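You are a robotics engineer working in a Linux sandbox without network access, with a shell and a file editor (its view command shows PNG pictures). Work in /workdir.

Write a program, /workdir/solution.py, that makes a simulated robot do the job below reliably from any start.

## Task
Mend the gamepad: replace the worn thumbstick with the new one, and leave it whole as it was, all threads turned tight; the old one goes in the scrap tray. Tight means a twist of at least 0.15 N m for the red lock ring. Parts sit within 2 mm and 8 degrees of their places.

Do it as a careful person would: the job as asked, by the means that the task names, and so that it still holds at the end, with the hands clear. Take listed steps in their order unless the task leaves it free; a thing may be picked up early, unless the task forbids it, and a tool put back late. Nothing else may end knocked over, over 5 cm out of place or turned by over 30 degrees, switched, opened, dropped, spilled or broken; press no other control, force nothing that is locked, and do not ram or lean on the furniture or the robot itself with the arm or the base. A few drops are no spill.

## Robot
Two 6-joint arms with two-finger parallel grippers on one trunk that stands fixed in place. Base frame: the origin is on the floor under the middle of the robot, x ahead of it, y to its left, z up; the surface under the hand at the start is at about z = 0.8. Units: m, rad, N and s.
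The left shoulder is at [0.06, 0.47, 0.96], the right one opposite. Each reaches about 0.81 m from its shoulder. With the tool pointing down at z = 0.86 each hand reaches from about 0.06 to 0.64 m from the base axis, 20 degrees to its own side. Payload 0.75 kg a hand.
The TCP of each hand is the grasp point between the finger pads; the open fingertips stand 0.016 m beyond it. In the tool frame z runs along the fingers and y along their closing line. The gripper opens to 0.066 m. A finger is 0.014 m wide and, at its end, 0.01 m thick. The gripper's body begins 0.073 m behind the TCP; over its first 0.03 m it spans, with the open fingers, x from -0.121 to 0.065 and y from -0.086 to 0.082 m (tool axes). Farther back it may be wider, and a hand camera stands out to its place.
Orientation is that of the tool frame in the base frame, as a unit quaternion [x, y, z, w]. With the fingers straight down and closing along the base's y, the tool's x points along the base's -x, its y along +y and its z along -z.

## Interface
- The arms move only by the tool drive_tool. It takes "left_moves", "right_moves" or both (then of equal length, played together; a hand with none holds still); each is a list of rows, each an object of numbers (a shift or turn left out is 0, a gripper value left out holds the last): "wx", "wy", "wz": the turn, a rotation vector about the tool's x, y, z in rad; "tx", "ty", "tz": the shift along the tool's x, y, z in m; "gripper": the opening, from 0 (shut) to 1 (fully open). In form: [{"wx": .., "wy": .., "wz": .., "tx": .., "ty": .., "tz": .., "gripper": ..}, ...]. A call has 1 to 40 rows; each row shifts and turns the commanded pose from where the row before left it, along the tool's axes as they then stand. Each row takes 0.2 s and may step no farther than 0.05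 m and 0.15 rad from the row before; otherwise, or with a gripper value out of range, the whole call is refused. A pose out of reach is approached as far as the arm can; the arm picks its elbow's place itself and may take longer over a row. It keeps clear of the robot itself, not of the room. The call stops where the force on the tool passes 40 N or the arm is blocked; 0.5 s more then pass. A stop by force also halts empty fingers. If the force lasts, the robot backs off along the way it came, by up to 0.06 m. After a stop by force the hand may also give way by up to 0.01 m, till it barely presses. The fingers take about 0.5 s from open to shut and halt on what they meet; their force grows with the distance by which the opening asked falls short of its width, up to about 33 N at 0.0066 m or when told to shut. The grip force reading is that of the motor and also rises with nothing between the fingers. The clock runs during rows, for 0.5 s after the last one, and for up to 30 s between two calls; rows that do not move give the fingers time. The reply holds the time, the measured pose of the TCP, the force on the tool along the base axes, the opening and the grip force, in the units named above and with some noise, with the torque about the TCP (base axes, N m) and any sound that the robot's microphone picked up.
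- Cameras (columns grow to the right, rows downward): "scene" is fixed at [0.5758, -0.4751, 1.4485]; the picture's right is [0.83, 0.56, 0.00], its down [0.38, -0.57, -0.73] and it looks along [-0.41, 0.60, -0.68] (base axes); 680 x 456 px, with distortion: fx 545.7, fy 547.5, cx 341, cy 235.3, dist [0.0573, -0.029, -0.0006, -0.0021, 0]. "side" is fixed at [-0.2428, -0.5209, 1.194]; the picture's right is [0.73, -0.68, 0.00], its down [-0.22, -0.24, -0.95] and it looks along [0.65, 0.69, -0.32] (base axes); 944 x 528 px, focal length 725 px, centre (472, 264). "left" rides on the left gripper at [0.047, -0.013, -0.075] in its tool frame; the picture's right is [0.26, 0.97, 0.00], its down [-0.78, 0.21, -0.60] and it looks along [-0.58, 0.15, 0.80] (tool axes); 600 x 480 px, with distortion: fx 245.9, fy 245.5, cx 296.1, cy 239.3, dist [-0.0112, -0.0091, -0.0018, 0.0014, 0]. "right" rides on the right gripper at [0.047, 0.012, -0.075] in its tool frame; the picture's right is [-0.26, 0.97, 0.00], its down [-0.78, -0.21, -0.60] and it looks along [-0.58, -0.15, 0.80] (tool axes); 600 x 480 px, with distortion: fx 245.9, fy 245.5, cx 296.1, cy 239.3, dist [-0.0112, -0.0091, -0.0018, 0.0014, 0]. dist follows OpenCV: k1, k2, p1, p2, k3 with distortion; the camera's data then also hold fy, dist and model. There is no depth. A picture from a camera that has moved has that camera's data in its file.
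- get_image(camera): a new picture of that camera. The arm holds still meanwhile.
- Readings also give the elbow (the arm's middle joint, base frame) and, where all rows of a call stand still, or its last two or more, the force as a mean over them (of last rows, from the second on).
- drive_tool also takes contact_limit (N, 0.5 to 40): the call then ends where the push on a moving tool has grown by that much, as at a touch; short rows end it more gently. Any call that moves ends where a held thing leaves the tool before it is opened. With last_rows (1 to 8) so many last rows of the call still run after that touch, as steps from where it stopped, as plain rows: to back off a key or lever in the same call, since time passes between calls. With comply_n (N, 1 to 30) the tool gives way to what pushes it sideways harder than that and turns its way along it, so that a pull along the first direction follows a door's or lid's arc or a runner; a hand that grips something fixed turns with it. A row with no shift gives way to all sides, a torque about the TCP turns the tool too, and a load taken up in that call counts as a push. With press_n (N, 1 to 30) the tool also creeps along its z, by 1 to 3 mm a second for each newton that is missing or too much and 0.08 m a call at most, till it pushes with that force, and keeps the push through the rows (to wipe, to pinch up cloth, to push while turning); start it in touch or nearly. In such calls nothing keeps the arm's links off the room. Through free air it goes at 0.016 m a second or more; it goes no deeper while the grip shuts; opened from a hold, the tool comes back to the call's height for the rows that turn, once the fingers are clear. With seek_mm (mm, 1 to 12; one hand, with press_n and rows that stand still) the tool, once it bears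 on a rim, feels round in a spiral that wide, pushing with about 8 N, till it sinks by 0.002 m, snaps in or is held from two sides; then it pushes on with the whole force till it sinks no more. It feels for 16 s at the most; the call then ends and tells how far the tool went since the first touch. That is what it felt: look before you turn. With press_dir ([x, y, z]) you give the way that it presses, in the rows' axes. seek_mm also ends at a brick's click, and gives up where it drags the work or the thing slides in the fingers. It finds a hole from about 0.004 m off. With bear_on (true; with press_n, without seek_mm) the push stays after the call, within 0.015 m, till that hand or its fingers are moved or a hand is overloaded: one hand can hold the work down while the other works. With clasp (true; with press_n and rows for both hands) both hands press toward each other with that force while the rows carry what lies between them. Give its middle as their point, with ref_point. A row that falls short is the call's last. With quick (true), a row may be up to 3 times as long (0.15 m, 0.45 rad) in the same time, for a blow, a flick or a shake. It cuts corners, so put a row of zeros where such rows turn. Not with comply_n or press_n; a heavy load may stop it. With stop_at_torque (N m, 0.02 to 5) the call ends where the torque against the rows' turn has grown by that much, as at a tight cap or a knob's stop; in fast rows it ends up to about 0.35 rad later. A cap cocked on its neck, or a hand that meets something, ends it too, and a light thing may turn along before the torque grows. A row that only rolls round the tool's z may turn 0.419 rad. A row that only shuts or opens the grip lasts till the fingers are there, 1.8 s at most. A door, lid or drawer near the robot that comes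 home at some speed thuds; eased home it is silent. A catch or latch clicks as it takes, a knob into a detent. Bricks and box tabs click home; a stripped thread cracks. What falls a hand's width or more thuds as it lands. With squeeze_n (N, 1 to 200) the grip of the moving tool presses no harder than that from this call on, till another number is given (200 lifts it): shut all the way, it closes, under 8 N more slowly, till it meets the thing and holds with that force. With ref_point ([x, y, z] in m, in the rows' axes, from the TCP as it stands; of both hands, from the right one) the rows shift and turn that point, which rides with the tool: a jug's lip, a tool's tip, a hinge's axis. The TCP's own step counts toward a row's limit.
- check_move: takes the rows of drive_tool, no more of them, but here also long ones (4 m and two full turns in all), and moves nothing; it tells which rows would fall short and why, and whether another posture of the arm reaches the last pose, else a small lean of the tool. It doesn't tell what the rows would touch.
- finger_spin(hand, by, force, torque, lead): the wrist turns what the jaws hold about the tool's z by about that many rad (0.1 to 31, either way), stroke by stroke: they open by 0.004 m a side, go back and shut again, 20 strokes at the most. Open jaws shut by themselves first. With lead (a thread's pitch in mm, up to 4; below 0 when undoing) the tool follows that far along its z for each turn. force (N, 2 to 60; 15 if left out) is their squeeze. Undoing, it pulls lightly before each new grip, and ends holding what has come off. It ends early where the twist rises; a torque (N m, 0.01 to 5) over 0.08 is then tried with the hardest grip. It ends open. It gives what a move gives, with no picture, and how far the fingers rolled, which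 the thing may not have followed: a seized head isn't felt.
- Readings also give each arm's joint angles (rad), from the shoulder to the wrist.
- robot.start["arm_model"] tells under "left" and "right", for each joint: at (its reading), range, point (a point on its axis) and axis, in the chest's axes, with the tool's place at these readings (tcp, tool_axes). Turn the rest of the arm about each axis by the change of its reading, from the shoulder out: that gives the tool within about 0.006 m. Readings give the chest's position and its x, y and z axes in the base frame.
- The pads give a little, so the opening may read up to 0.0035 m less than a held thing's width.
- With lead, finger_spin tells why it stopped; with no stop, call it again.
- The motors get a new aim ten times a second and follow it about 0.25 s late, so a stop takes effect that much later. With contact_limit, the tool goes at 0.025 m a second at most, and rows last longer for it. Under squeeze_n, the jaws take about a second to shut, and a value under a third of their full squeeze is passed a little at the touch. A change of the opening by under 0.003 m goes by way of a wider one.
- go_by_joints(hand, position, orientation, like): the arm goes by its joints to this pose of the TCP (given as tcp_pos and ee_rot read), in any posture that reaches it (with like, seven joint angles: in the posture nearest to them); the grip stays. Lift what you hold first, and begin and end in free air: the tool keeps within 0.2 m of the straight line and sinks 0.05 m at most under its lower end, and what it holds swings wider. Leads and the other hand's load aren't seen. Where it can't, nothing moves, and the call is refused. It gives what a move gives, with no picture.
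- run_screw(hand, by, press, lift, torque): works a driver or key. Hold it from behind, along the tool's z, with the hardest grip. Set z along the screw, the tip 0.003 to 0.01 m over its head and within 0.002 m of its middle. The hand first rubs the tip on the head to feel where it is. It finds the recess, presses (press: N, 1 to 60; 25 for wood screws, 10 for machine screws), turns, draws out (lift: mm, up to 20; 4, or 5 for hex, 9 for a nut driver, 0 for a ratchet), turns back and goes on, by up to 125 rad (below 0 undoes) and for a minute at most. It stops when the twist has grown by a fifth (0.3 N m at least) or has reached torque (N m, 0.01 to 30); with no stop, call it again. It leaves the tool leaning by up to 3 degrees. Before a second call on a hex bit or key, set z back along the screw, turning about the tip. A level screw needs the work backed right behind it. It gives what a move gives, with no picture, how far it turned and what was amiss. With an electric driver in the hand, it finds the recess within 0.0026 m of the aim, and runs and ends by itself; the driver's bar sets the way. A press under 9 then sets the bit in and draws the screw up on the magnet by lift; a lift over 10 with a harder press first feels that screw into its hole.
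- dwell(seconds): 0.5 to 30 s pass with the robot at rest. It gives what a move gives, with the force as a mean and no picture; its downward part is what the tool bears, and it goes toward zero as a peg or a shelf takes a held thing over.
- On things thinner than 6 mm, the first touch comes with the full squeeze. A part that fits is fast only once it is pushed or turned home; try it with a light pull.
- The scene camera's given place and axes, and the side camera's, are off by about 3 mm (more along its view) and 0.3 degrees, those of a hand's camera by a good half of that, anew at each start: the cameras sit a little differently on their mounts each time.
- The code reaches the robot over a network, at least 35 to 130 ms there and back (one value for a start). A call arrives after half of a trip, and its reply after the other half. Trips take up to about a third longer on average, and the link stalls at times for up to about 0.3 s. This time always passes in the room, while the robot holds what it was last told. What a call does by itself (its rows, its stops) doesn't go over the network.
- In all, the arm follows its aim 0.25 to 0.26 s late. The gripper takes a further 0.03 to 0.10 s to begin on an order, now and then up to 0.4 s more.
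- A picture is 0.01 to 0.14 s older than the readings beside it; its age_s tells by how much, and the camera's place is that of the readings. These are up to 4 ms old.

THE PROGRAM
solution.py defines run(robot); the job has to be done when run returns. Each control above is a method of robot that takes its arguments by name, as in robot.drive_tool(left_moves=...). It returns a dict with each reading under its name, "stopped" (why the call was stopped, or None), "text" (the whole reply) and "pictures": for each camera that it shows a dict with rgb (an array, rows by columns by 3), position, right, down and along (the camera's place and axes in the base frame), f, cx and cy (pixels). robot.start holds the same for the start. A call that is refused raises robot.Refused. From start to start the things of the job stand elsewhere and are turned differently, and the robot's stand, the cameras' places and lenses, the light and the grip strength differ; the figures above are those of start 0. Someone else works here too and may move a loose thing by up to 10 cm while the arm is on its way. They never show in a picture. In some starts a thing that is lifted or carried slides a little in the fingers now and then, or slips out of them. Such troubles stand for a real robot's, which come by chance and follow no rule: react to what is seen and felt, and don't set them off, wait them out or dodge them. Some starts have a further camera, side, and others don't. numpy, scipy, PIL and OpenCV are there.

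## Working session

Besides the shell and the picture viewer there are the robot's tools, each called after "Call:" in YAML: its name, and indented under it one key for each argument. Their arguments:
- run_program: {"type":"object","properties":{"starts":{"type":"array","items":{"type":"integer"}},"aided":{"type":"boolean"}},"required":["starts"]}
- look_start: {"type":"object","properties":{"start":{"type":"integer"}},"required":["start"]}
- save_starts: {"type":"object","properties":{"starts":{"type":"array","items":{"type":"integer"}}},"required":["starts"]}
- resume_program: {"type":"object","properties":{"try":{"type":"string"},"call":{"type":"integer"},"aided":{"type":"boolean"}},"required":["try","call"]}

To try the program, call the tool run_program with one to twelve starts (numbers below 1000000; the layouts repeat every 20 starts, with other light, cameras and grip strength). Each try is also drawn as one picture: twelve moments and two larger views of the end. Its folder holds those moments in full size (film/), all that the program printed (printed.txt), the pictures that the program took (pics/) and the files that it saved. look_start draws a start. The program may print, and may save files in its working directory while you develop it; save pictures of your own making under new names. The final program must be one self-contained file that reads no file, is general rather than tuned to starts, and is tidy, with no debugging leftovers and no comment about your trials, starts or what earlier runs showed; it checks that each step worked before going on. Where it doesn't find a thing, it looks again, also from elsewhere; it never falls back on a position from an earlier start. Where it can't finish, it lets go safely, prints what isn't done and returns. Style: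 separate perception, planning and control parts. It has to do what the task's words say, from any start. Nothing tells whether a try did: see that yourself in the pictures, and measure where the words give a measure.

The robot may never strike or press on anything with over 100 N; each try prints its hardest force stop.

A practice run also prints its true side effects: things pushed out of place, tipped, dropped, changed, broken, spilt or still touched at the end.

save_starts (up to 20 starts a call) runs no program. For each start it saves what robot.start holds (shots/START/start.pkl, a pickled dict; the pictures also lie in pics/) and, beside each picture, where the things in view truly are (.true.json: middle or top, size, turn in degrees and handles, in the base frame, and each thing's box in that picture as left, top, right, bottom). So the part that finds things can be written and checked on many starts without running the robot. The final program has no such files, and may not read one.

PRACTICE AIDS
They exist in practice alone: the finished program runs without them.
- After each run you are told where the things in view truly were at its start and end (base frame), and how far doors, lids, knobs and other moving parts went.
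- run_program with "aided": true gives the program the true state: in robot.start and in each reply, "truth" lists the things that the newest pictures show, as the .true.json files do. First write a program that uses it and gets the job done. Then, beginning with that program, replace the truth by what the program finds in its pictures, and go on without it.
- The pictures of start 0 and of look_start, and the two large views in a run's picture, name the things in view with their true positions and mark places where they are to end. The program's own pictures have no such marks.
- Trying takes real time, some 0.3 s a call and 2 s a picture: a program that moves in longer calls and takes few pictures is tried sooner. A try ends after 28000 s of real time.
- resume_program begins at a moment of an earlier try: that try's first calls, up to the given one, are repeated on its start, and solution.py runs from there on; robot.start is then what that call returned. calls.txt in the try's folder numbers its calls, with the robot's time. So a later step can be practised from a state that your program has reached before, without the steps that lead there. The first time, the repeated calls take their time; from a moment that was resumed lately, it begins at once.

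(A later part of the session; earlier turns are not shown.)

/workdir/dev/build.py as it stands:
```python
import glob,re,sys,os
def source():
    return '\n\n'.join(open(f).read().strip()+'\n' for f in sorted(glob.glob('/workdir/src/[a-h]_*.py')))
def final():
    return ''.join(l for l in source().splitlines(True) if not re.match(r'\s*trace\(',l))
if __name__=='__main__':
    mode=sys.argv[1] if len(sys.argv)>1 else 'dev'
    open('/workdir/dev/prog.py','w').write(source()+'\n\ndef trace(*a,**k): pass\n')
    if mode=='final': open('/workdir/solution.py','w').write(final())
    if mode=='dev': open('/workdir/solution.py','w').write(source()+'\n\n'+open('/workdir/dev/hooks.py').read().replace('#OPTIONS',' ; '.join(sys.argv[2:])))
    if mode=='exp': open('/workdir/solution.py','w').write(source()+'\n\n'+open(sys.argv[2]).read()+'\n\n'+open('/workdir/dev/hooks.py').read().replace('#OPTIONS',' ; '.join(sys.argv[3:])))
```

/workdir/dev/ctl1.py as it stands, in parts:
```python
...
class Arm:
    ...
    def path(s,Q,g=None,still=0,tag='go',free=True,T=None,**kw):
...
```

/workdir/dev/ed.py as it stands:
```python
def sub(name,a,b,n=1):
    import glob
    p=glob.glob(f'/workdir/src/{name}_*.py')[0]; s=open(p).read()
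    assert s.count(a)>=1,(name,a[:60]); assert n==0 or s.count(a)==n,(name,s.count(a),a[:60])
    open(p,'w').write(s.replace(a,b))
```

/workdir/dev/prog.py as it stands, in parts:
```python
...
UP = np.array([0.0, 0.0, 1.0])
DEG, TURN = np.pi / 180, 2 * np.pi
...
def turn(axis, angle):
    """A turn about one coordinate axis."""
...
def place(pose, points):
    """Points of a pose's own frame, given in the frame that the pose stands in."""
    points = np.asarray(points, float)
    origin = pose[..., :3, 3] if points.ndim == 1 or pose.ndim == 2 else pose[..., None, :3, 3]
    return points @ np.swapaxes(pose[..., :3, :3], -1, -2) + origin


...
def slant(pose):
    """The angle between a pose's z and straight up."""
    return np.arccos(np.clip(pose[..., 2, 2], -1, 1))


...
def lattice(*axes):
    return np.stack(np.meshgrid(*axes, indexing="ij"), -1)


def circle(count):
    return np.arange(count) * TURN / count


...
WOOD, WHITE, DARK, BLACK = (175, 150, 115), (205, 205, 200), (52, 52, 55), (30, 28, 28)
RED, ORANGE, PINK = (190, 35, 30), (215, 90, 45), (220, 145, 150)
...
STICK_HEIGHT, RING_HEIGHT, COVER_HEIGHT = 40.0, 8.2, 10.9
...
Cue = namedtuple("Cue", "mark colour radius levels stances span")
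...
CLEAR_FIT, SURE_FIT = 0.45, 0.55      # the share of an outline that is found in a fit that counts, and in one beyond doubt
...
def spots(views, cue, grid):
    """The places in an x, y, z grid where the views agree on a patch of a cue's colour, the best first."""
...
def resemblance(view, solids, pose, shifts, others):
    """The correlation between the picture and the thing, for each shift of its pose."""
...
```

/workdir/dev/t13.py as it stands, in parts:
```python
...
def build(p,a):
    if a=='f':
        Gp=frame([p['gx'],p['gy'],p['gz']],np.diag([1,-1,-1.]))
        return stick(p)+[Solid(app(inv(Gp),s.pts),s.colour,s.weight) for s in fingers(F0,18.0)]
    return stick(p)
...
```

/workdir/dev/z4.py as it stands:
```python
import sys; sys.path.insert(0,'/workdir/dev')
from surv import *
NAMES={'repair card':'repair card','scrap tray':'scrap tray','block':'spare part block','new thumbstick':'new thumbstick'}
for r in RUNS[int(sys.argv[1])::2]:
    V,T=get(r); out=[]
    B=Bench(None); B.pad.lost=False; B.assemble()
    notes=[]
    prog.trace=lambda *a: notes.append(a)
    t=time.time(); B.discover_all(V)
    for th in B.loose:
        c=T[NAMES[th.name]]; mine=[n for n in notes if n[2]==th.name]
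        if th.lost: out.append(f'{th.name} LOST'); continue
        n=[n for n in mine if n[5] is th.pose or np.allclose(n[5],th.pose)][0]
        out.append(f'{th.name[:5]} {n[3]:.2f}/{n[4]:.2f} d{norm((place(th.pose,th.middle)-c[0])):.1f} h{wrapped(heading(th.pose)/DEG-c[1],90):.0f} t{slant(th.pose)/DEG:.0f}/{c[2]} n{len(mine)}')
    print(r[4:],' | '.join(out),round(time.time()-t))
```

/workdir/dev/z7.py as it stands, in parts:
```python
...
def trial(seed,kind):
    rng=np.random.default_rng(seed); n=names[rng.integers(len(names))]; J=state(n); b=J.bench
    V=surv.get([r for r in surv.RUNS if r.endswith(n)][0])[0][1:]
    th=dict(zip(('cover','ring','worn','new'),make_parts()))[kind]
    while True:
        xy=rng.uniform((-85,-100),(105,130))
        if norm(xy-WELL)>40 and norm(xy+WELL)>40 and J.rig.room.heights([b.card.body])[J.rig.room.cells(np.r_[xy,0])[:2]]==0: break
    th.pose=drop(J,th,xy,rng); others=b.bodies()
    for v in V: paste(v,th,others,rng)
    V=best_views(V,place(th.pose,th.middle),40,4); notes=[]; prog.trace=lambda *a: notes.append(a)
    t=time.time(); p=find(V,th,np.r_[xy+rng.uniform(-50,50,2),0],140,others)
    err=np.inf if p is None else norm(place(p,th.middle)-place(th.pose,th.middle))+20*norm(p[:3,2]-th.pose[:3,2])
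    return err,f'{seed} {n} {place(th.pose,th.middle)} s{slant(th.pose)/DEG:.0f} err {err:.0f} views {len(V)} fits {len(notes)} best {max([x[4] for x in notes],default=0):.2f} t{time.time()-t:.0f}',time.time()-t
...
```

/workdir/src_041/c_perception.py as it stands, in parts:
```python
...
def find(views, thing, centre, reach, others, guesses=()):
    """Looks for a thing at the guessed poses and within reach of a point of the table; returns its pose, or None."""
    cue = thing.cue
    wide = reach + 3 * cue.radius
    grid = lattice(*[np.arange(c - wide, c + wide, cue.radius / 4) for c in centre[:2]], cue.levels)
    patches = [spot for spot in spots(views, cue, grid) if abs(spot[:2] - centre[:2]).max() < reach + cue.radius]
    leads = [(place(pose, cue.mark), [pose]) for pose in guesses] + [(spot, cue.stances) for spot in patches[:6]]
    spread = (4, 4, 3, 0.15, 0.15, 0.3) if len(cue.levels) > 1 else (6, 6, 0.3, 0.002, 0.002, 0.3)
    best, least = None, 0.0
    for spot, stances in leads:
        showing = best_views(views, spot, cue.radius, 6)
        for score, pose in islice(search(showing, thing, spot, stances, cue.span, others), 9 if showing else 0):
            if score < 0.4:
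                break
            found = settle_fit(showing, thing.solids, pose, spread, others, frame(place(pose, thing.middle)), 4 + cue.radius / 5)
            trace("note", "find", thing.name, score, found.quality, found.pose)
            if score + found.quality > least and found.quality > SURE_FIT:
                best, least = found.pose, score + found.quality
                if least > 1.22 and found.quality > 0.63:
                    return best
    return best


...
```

```bash
cd /workdir; diff -rq src src_041; grep -n "Cue(" src/b_shapes.py | cut -c1-170; cat /tmp/a1
```

```text
Files src/b_shapes.py and src_041/b_shapes.py differ
Files src/d_planning.py and src_041/d_planning.py differ
Files src/e_control.py and src_041/e_control.py differ
Files src/f_bench.py and src_041/f_bench.py differ
Files src/g_skills.py and src_041/g_skills.py differ
Files src/h_job.py and src_041/h_job.py differ
180:    cue = Cue(mark * UP, colour, 10, np.arange(9.0, 64, 6), [*turn(Z, circle(24)[:6]), *tipped], (8, 8, 8))
187:    cover = Cue(COVER_HEIGHT * UP, DARK, 26, [11, 15, 42], turn(Z, circle(24)[:12]), (32, 32, 0))
188:    ring = Cue(RING_HEIGHT * UP, RED, 22, [8, 12, 20, 40], [np.eye(4)], (12, 12, 4))
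196:    return (Thing("gamepad", whole, Cue(0 * UP, WHITE, 60, [0], turn(Z, circle(18)), (200, 330, 0))),
197:            Thing("scrap tray", tray_solids(), Cue(12 * UP, ORANGE, 38, [12], turn(Z, circle(24)[:12]), (16, 16, 0))),
198:            Thing("block", block_solids(), Cue(12 * UP, PINK, 25, [12], turn(Z, circle(24)[:6]), (16, 16, 0))),
199:            Thing("repair card", card_solids(), Cue(np.array([-20, 0, 50]), None, 60, [50], turn(Z, circle(24)), (27, 27, 0))))
ring ok 37 wrong 0 of 40 mean time 0.2
30 145 [ -3. -79.  35.] s20 err inf views 4 fits 1 best 0.00 t0
38 154 [-38.  66.  31.] s20 err inf views 4 fits 0 best 0.00 t0
39 211 [ 17. -69.  39.] s20 err inf views 4 fits 0 best 0.00 t0
```

```bash
cd /workdir && cat > dev/z8.py <<'E'
import sys; sys.path.insert(0,'/workdir/dev')
from z7 import *
import z7
f0=prog.find
def spy(V,th,c,reach,others,guesses=()):
    cue=th.cue; wide=reach+3*cue.radius
    grid=lattice(*[np.arange(k-wide,k+wide,cue.radius/4) for k in c[:2]],cue.levels)
    print('mark',place(th.pose,cue.mark),'spots',spots(V,cue,grid)[:4].round().tolist(),'res at truth',[round(float(resemblance(v,th.solids,th.pose,np.zeros((1,3)),others)[0]),2) for v in V])
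    return f0(V,th,c,reach,others)
z7.find=spy
for k,s in (('ring',30),('ring',38),('ring',39),('cover',26),('cover',39)): print(trial(s,k)[1])
E
python dev/z8.py
```

```text
mark [ -3. -80.  39.] spots [[-6.0, -77.0, 8.0], [-55.0, -225.0, 12.0], [-11.0, -275.0, 12.0]] res at truth [0.88, 0.9, 0.94, 0.89]
30 145 [ -3. -79.  35.] s20 err inf views 4 fits 1 best 0.00 t0
mark [-39.  66.  35.] spots [[-41.0, 69.0, 12.0]] res at truth [0.91, 0.91, 0.9, 0.93]
38 154 [-38.  66.  31.] s20 err inf views 4 fits 0 best 0.00 t0
mark [ 18. -70.  43.] spots [[15.0, -68.0, 20.0], [-46.0, -277.0, 40.0], [-57.0, -228.0, 12.0], [-7.0, -222.0, 20.0]] res at truth [0.88, 0.93, 0.92, 0.93]
39 211 [ 17. -69.  39.] s20 err inf views 4 fits 0 best 0.00 t0
mark [-42. -88.  34.] spots [[-35.0, -87.0, 11.0], [-152.0, 56.0, 42.0], [10.0, -3.0, 42.0], [-269.0, 69.0, 42.0]] res at truth [0.95, 0.93, 0.95, 0.78]
26 208 [-40. -84.  30.] s48 err inf views 4 fits 7 best 0.25 t3
mark [ 18. -71.  45.] spots [[38.0, -78.0, 15.0], [-1.0, 0.0, 42.0], [207.0, -182.0, 42.0], [-14.0, -91.0, 15.0]] res at truth [0.86, 0.94, 0.95, 0.95]
39 211 [ 17. -69.  40.] s20 err inf views 4 fits 16 best 0.39 t7
```

```bash
cd /workdir/dev && python - <<'E'
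from ed import sub
sub('b','''def make_stick(name, cap_colour, mark, colour):
    tipped = [turn(Z, way) @ turn(Y, tilt * DEG) for tilt in (25, 50, 70, 90) for way in circle(18)]
    cue = Cue(mark * UP, colour, 10, np.arange(9.0, 64, 6), [*turn(Z, circle(24)[:6]), *tipped], (8, 8, 8))
''','''def tipped(axis, tilts, ways):
    """Stances tilted by so many degrees about an axis, and turned so many ways."""
    return [turn(Z, way) @ turn(axis, tilt * DEG) for tilt in tilts for way in circle(ways)]


def make_stick(name, cap_colour, mark, colour):
    stances = [*turn(Z, circle(24)[:6]), *tipped(Y, (25, 50, 70, 90), 18)]
    cue = Cue(mark * UP, colour, 10, np.arange(9.0, 64, 6), stances, (8, 8, 8))
''')
sub('b','''    cover = Cue(COVER_HEIGHT * UP, DARK, 26, [11, 15, 42], turn(Z, circle(24)[:12]), (32, 32, 0))
    ring = Cue(RING_HEIGHT * UP, RED, 22, [8, 12, 20, 40], [np.eye(4)], (12, 12, 4))
''','''    stances = [*turn(Z, circle(24)[:12]), *tipped(Y, (30, 55), 16), *tipped(X, (25,), 16)]
    cover = Cue(COVER_HEIGHT * UP, DARK, 26, [11, 29], stances, (36, 36, 27))
    ring = Cue(RING_HEIGHT * UP, RED, 22, [8, 26], [np.eye(4), *tipped(Y, (30, 55, 75), 10)], (12, 12, 30))
''')
E
cd ..; python dev/build.py lib; sed -i 's/    th.pose=drop(J,th,xy,rng); others=b.bodies()/    th.pose=drop(J,th,xy,rng); others=b.bodies()/' dev/z7.py; (OMP_NUM_THREADS=1 timeout 570 python dev/z7.py cover 60 8 >/tmp/a0 2>&1 &  OMP_NUM_THREADS=1 timeout 570 python dev/z7.py ring 80 8 >/tmp/a1 2>&1; wait); cat /tmp/a0 /tmp/a1
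```

```text
cover ok 56 wrong 3 of 60 mean time 6.7
11 147 [-80. -66.  43.] s40 err 115 views 4 fits 1 best 0.68 t2
21 156 [30. 63. 41.] s20 err 219 views 4 fits 23 best 0.61 t28
29 210 [-35. -70.  38.] s24 err 111 views 4 fits 21 best 0.72 t25
49 144 [34. 51. 44.] s28 err inf views 4 fits 54 best 0.47 t46
ring ok 80 wrong 0 of 80 mean time 1.9
```

```bash
cd /workdir && sed -i 's/trace("note", "find", thing.name, score, found.quality, found.pose)/trace("note", "find", thing.name, score, found.quality, found.pose, found.count)/' src/c_perception.py && python dev/build.py lib && cat > dev/z8.py <<'E'
import sys; sys.path.insert(0,'/workdir/dev')
from z7 import *
import z7
f0=prog.find
def spy(V,th,c,reach,others,guesses=()):
    N=[]; prog.trace=lambda *a: N.append(a); p=f0(V,th,c,reach,others)
    for n in sorted(N,key=lambda n:-n[4])[:3]: print('   ',round(n[3],2),round(n[4],2),place(n[5],th.middle),round(slant(n[5])/DEG),n[6])
    return p
z7.find=spy
for k,s in (('cover',21),('cover',49),('cover',29),('cover',1),('ring',1),('new',1),('worn',2)): print(trial(s,k)[1])
E
python dev/z8.py
```

```text
    0.64 0.61 [159. 231.  26.] 25 41
    0.58 0.56 [142. 176.  42.] 30 42
    0.47 0.49 [35. 65. 38.] 21 524
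21 156 [30. 63. 41.] s20 err 219 views 4 fits 0 best 0.00 t23
    0.54 0.47 [36. 53. 25.] 22 245
    0.68 0.35 [51. 59. 32.] 27 406
    0.6 0.33 [41. 51. 24.] 52 231
49 144 [34. 51. 44.] s28 err inf views 4 fits 0 best 0.00 t38
    0.81 0.72 [ 9.  4. 21.] 50 8
    0.5 0.64 [-133.  -12.   21.] 72 83
    0.63 0.34 [-14. -76.  34.] 21 742
29 210 [-35. -70.  38.] s24 err 111 views 4 fits 0 best 0.00 t22
    0.68 0.87 [ 96. -67.  25.] 28 417
1 170 [ 96. -67.  25.] s28 err 1 views 4 fits 0 best 0.00 t4
    0.88 0.99 [ 96. -67.   4.] 0 224
1 170 [ 96. -67.   4.] s0 err 0 views 4 fits 0 best 0.00 t2
    0.8 0.98 [ 96. -67.  10.] 94 149
1 170 [ 96. -67.  10.] s94 err 0 views 4 fits 0 best 0.00 t2
    0.84 0.91 [-28.  87.  39.] 65 231
2 208 [-28.  87.  38.] s64 err 1 views 4 fits 0 best 0.00 t2
```

```bash
cd /workdir/dev && python - <<'E'
from ed import sub
sub('c','if score + found.quality > least and found.quality > SURE_FIT:','if score + found.quality > least and found.quality > SURE_FIT and found.count > 4 * cue.radius:')
E
cd ..; python dev/build.py lib; sed -i "s/n{len(mine)}'/n{len(mine)} c{n[6]}'/" dev/z4.py; (OMP_NUM_THREADS=1 python dev/z4.py 0 > /tmp/a0 2>&1 & OMP_NUM_THREADS=1 python dev/z4.py 1 > /tmp/a1 2>&1; wait); cat /tmp/a0 /tmp/a1 | wc -l; grep -c LOST /tmp/a0 /tmp/a1; for k in repai scrap block 'new t'; do echo "$k: $(cat /tmp/a0 /tmp/a1 | tr '|' '\n' | grep "$k" | grep -o ' c[0-9]*' | tr -d ' c' | sort -n | head -3 | tr '\n' ' ')"; done; grep -h -E 'start(208|108)' /tmp/a0 /tmp/a1
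```

```text
36
/tmp/a0:0
/tmp/a1:2
repai:  251 388 
scrap: 195 213 215 
block: 243 244 248 
new t: 128 149 166 
start108 repai 0.56/0.68 d1.9 h0 t0/0 n1 c757 | scrap 0.72/0.61 d1.7 h-1 t0/0 n4 c279 | new t 0.74/0.89 d1.8 h-0 t1/0 n1 c209 | block 0.56/0.64 d0.7 h0 t0/0 n5 c322 8
start208 repai 0.61/0.73 d2.0 h0 t0/0 n1 c738 | scrap 0.69/0.63 d1.2 h0 t0/0 n4 c267 | new t 0.72/0.90 d1.5 h-0 t0/0 n1 c216 | block 0.52/0.66 d0.8 h-0 t0/0 n3 c316 9
```

```bash
cd /workdir && grep -h LOST /tmp/a1 | cut -c1-60; sed -i 's/found.count > 4 \* cue.radius:/found.count > min(4 * cue.radius, 100):/' src/c_perception.py; python dev/build.py lib; (OMP_NUM_THREADS=1 python dev/z4.py 0 > /tmp/a0 2>&1 & OMP_NUM_THREADS=1 python dev/z4.py 1 > /tmp/a1 2>&1; wait); grep -h LOST /tmp/a0 /tmp/a1 | cut -c1-200; cat /tmp/a0 /tmp/a1 | cut -d'|' -f1 | sort -t c -k2 -n | awk '{print $1,$3,$NF}' | sort -t c -k2 -n | head -4
```

```text
start125 repai 0.60/0.71 d2.1 h-0 t0/0 n1 c646 | scrap tray 
start211 repair card LOST | scrap 0.65/0.69 d3.2 h0 t0/0 n1 
start211 repair card LOST | scrap 0.65/0.69 d3.2 h0 t0/0 n1 c396 | new t 0.73/0.80 d2.0 h0 t1/0 n1 c190 | block 0.50/0.72 d0.3 h-0 t0/0 n3 c248 14
start211 card LOST
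start151 0.53/0.90 c251
start144 0.63/0.79 c388
start204 0.62/0.78 c389
```

```bash
cd /workdir && grep 'find repair' runs/041_start211/trace.txt | cut -c1-90 | head -12; python dev/z2.py 041_start211 041_start205 2>&1 | cut -c1-250
```

```text
20 find repair card 0.58 0.30 [  52.8 -240.7    0. ] h-141.7 s0.0
20 find repair card 0.65 0.95 [  86.9 -214.3    0.1] h5.9 s0.1
041_start211 [5, 0, 4] fit at truth 0.86 [  88.41 -210.28    0.9 ] resemblance [0.55, 0.6, 0.43] [  66.11 -214.09   50.  ] spots [[300, 495, 50], [90, -225, 50], [15, 45, 50], [285, -75, 50]]
041_start205 [0, 2, 4, 3] fit at truth 0.72 [  87.36 -210.16    0.41] resemblance [0.65, 0.75, 0.47, 0.68] [  67.15 -212.44   50.  ] spots [[315, 495, 50], [75, -195, 50], [30, 60, 50], [360, 270, 50]]
```

View /workdir/pics/card.png

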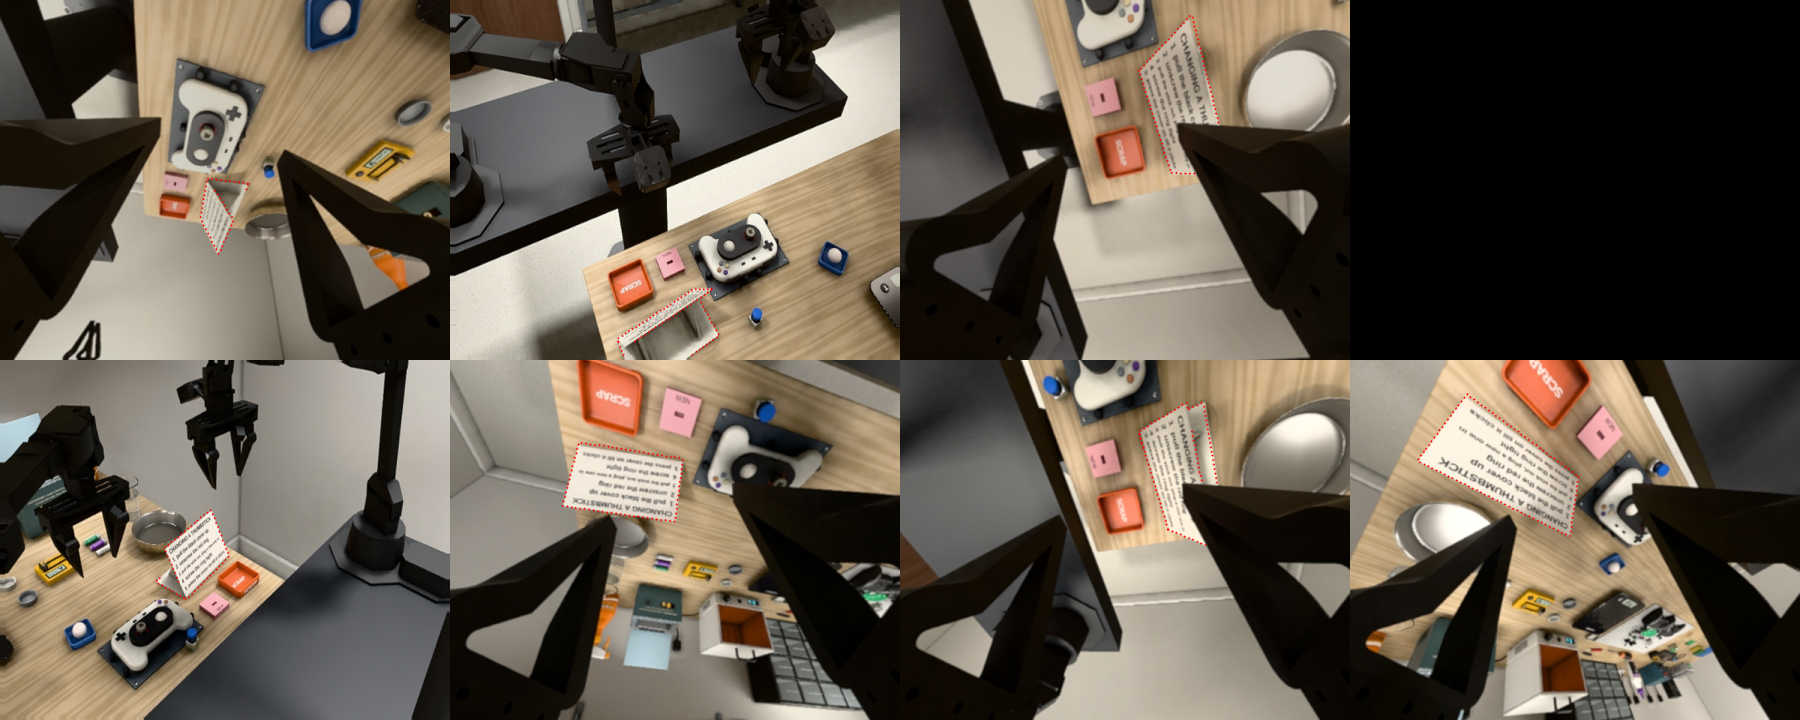

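```bash
cd /workdir && cat > dev/snap.sh <<'E'
#!/bin/bash
# snap.sh NNN : dev build + snapshot of the source for replays
cd /workdir; python dev/build.py dev; rm -rf src_$1; cp -r src src_$1
python -c "import sys; sys.path.insert(0,'dev'); import build; open('dev/src$1.py','w').write(build.source())"; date
E
chmod +x dev/snap.sh; dev/snap.sh 042
```

```text
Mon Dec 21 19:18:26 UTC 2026
```

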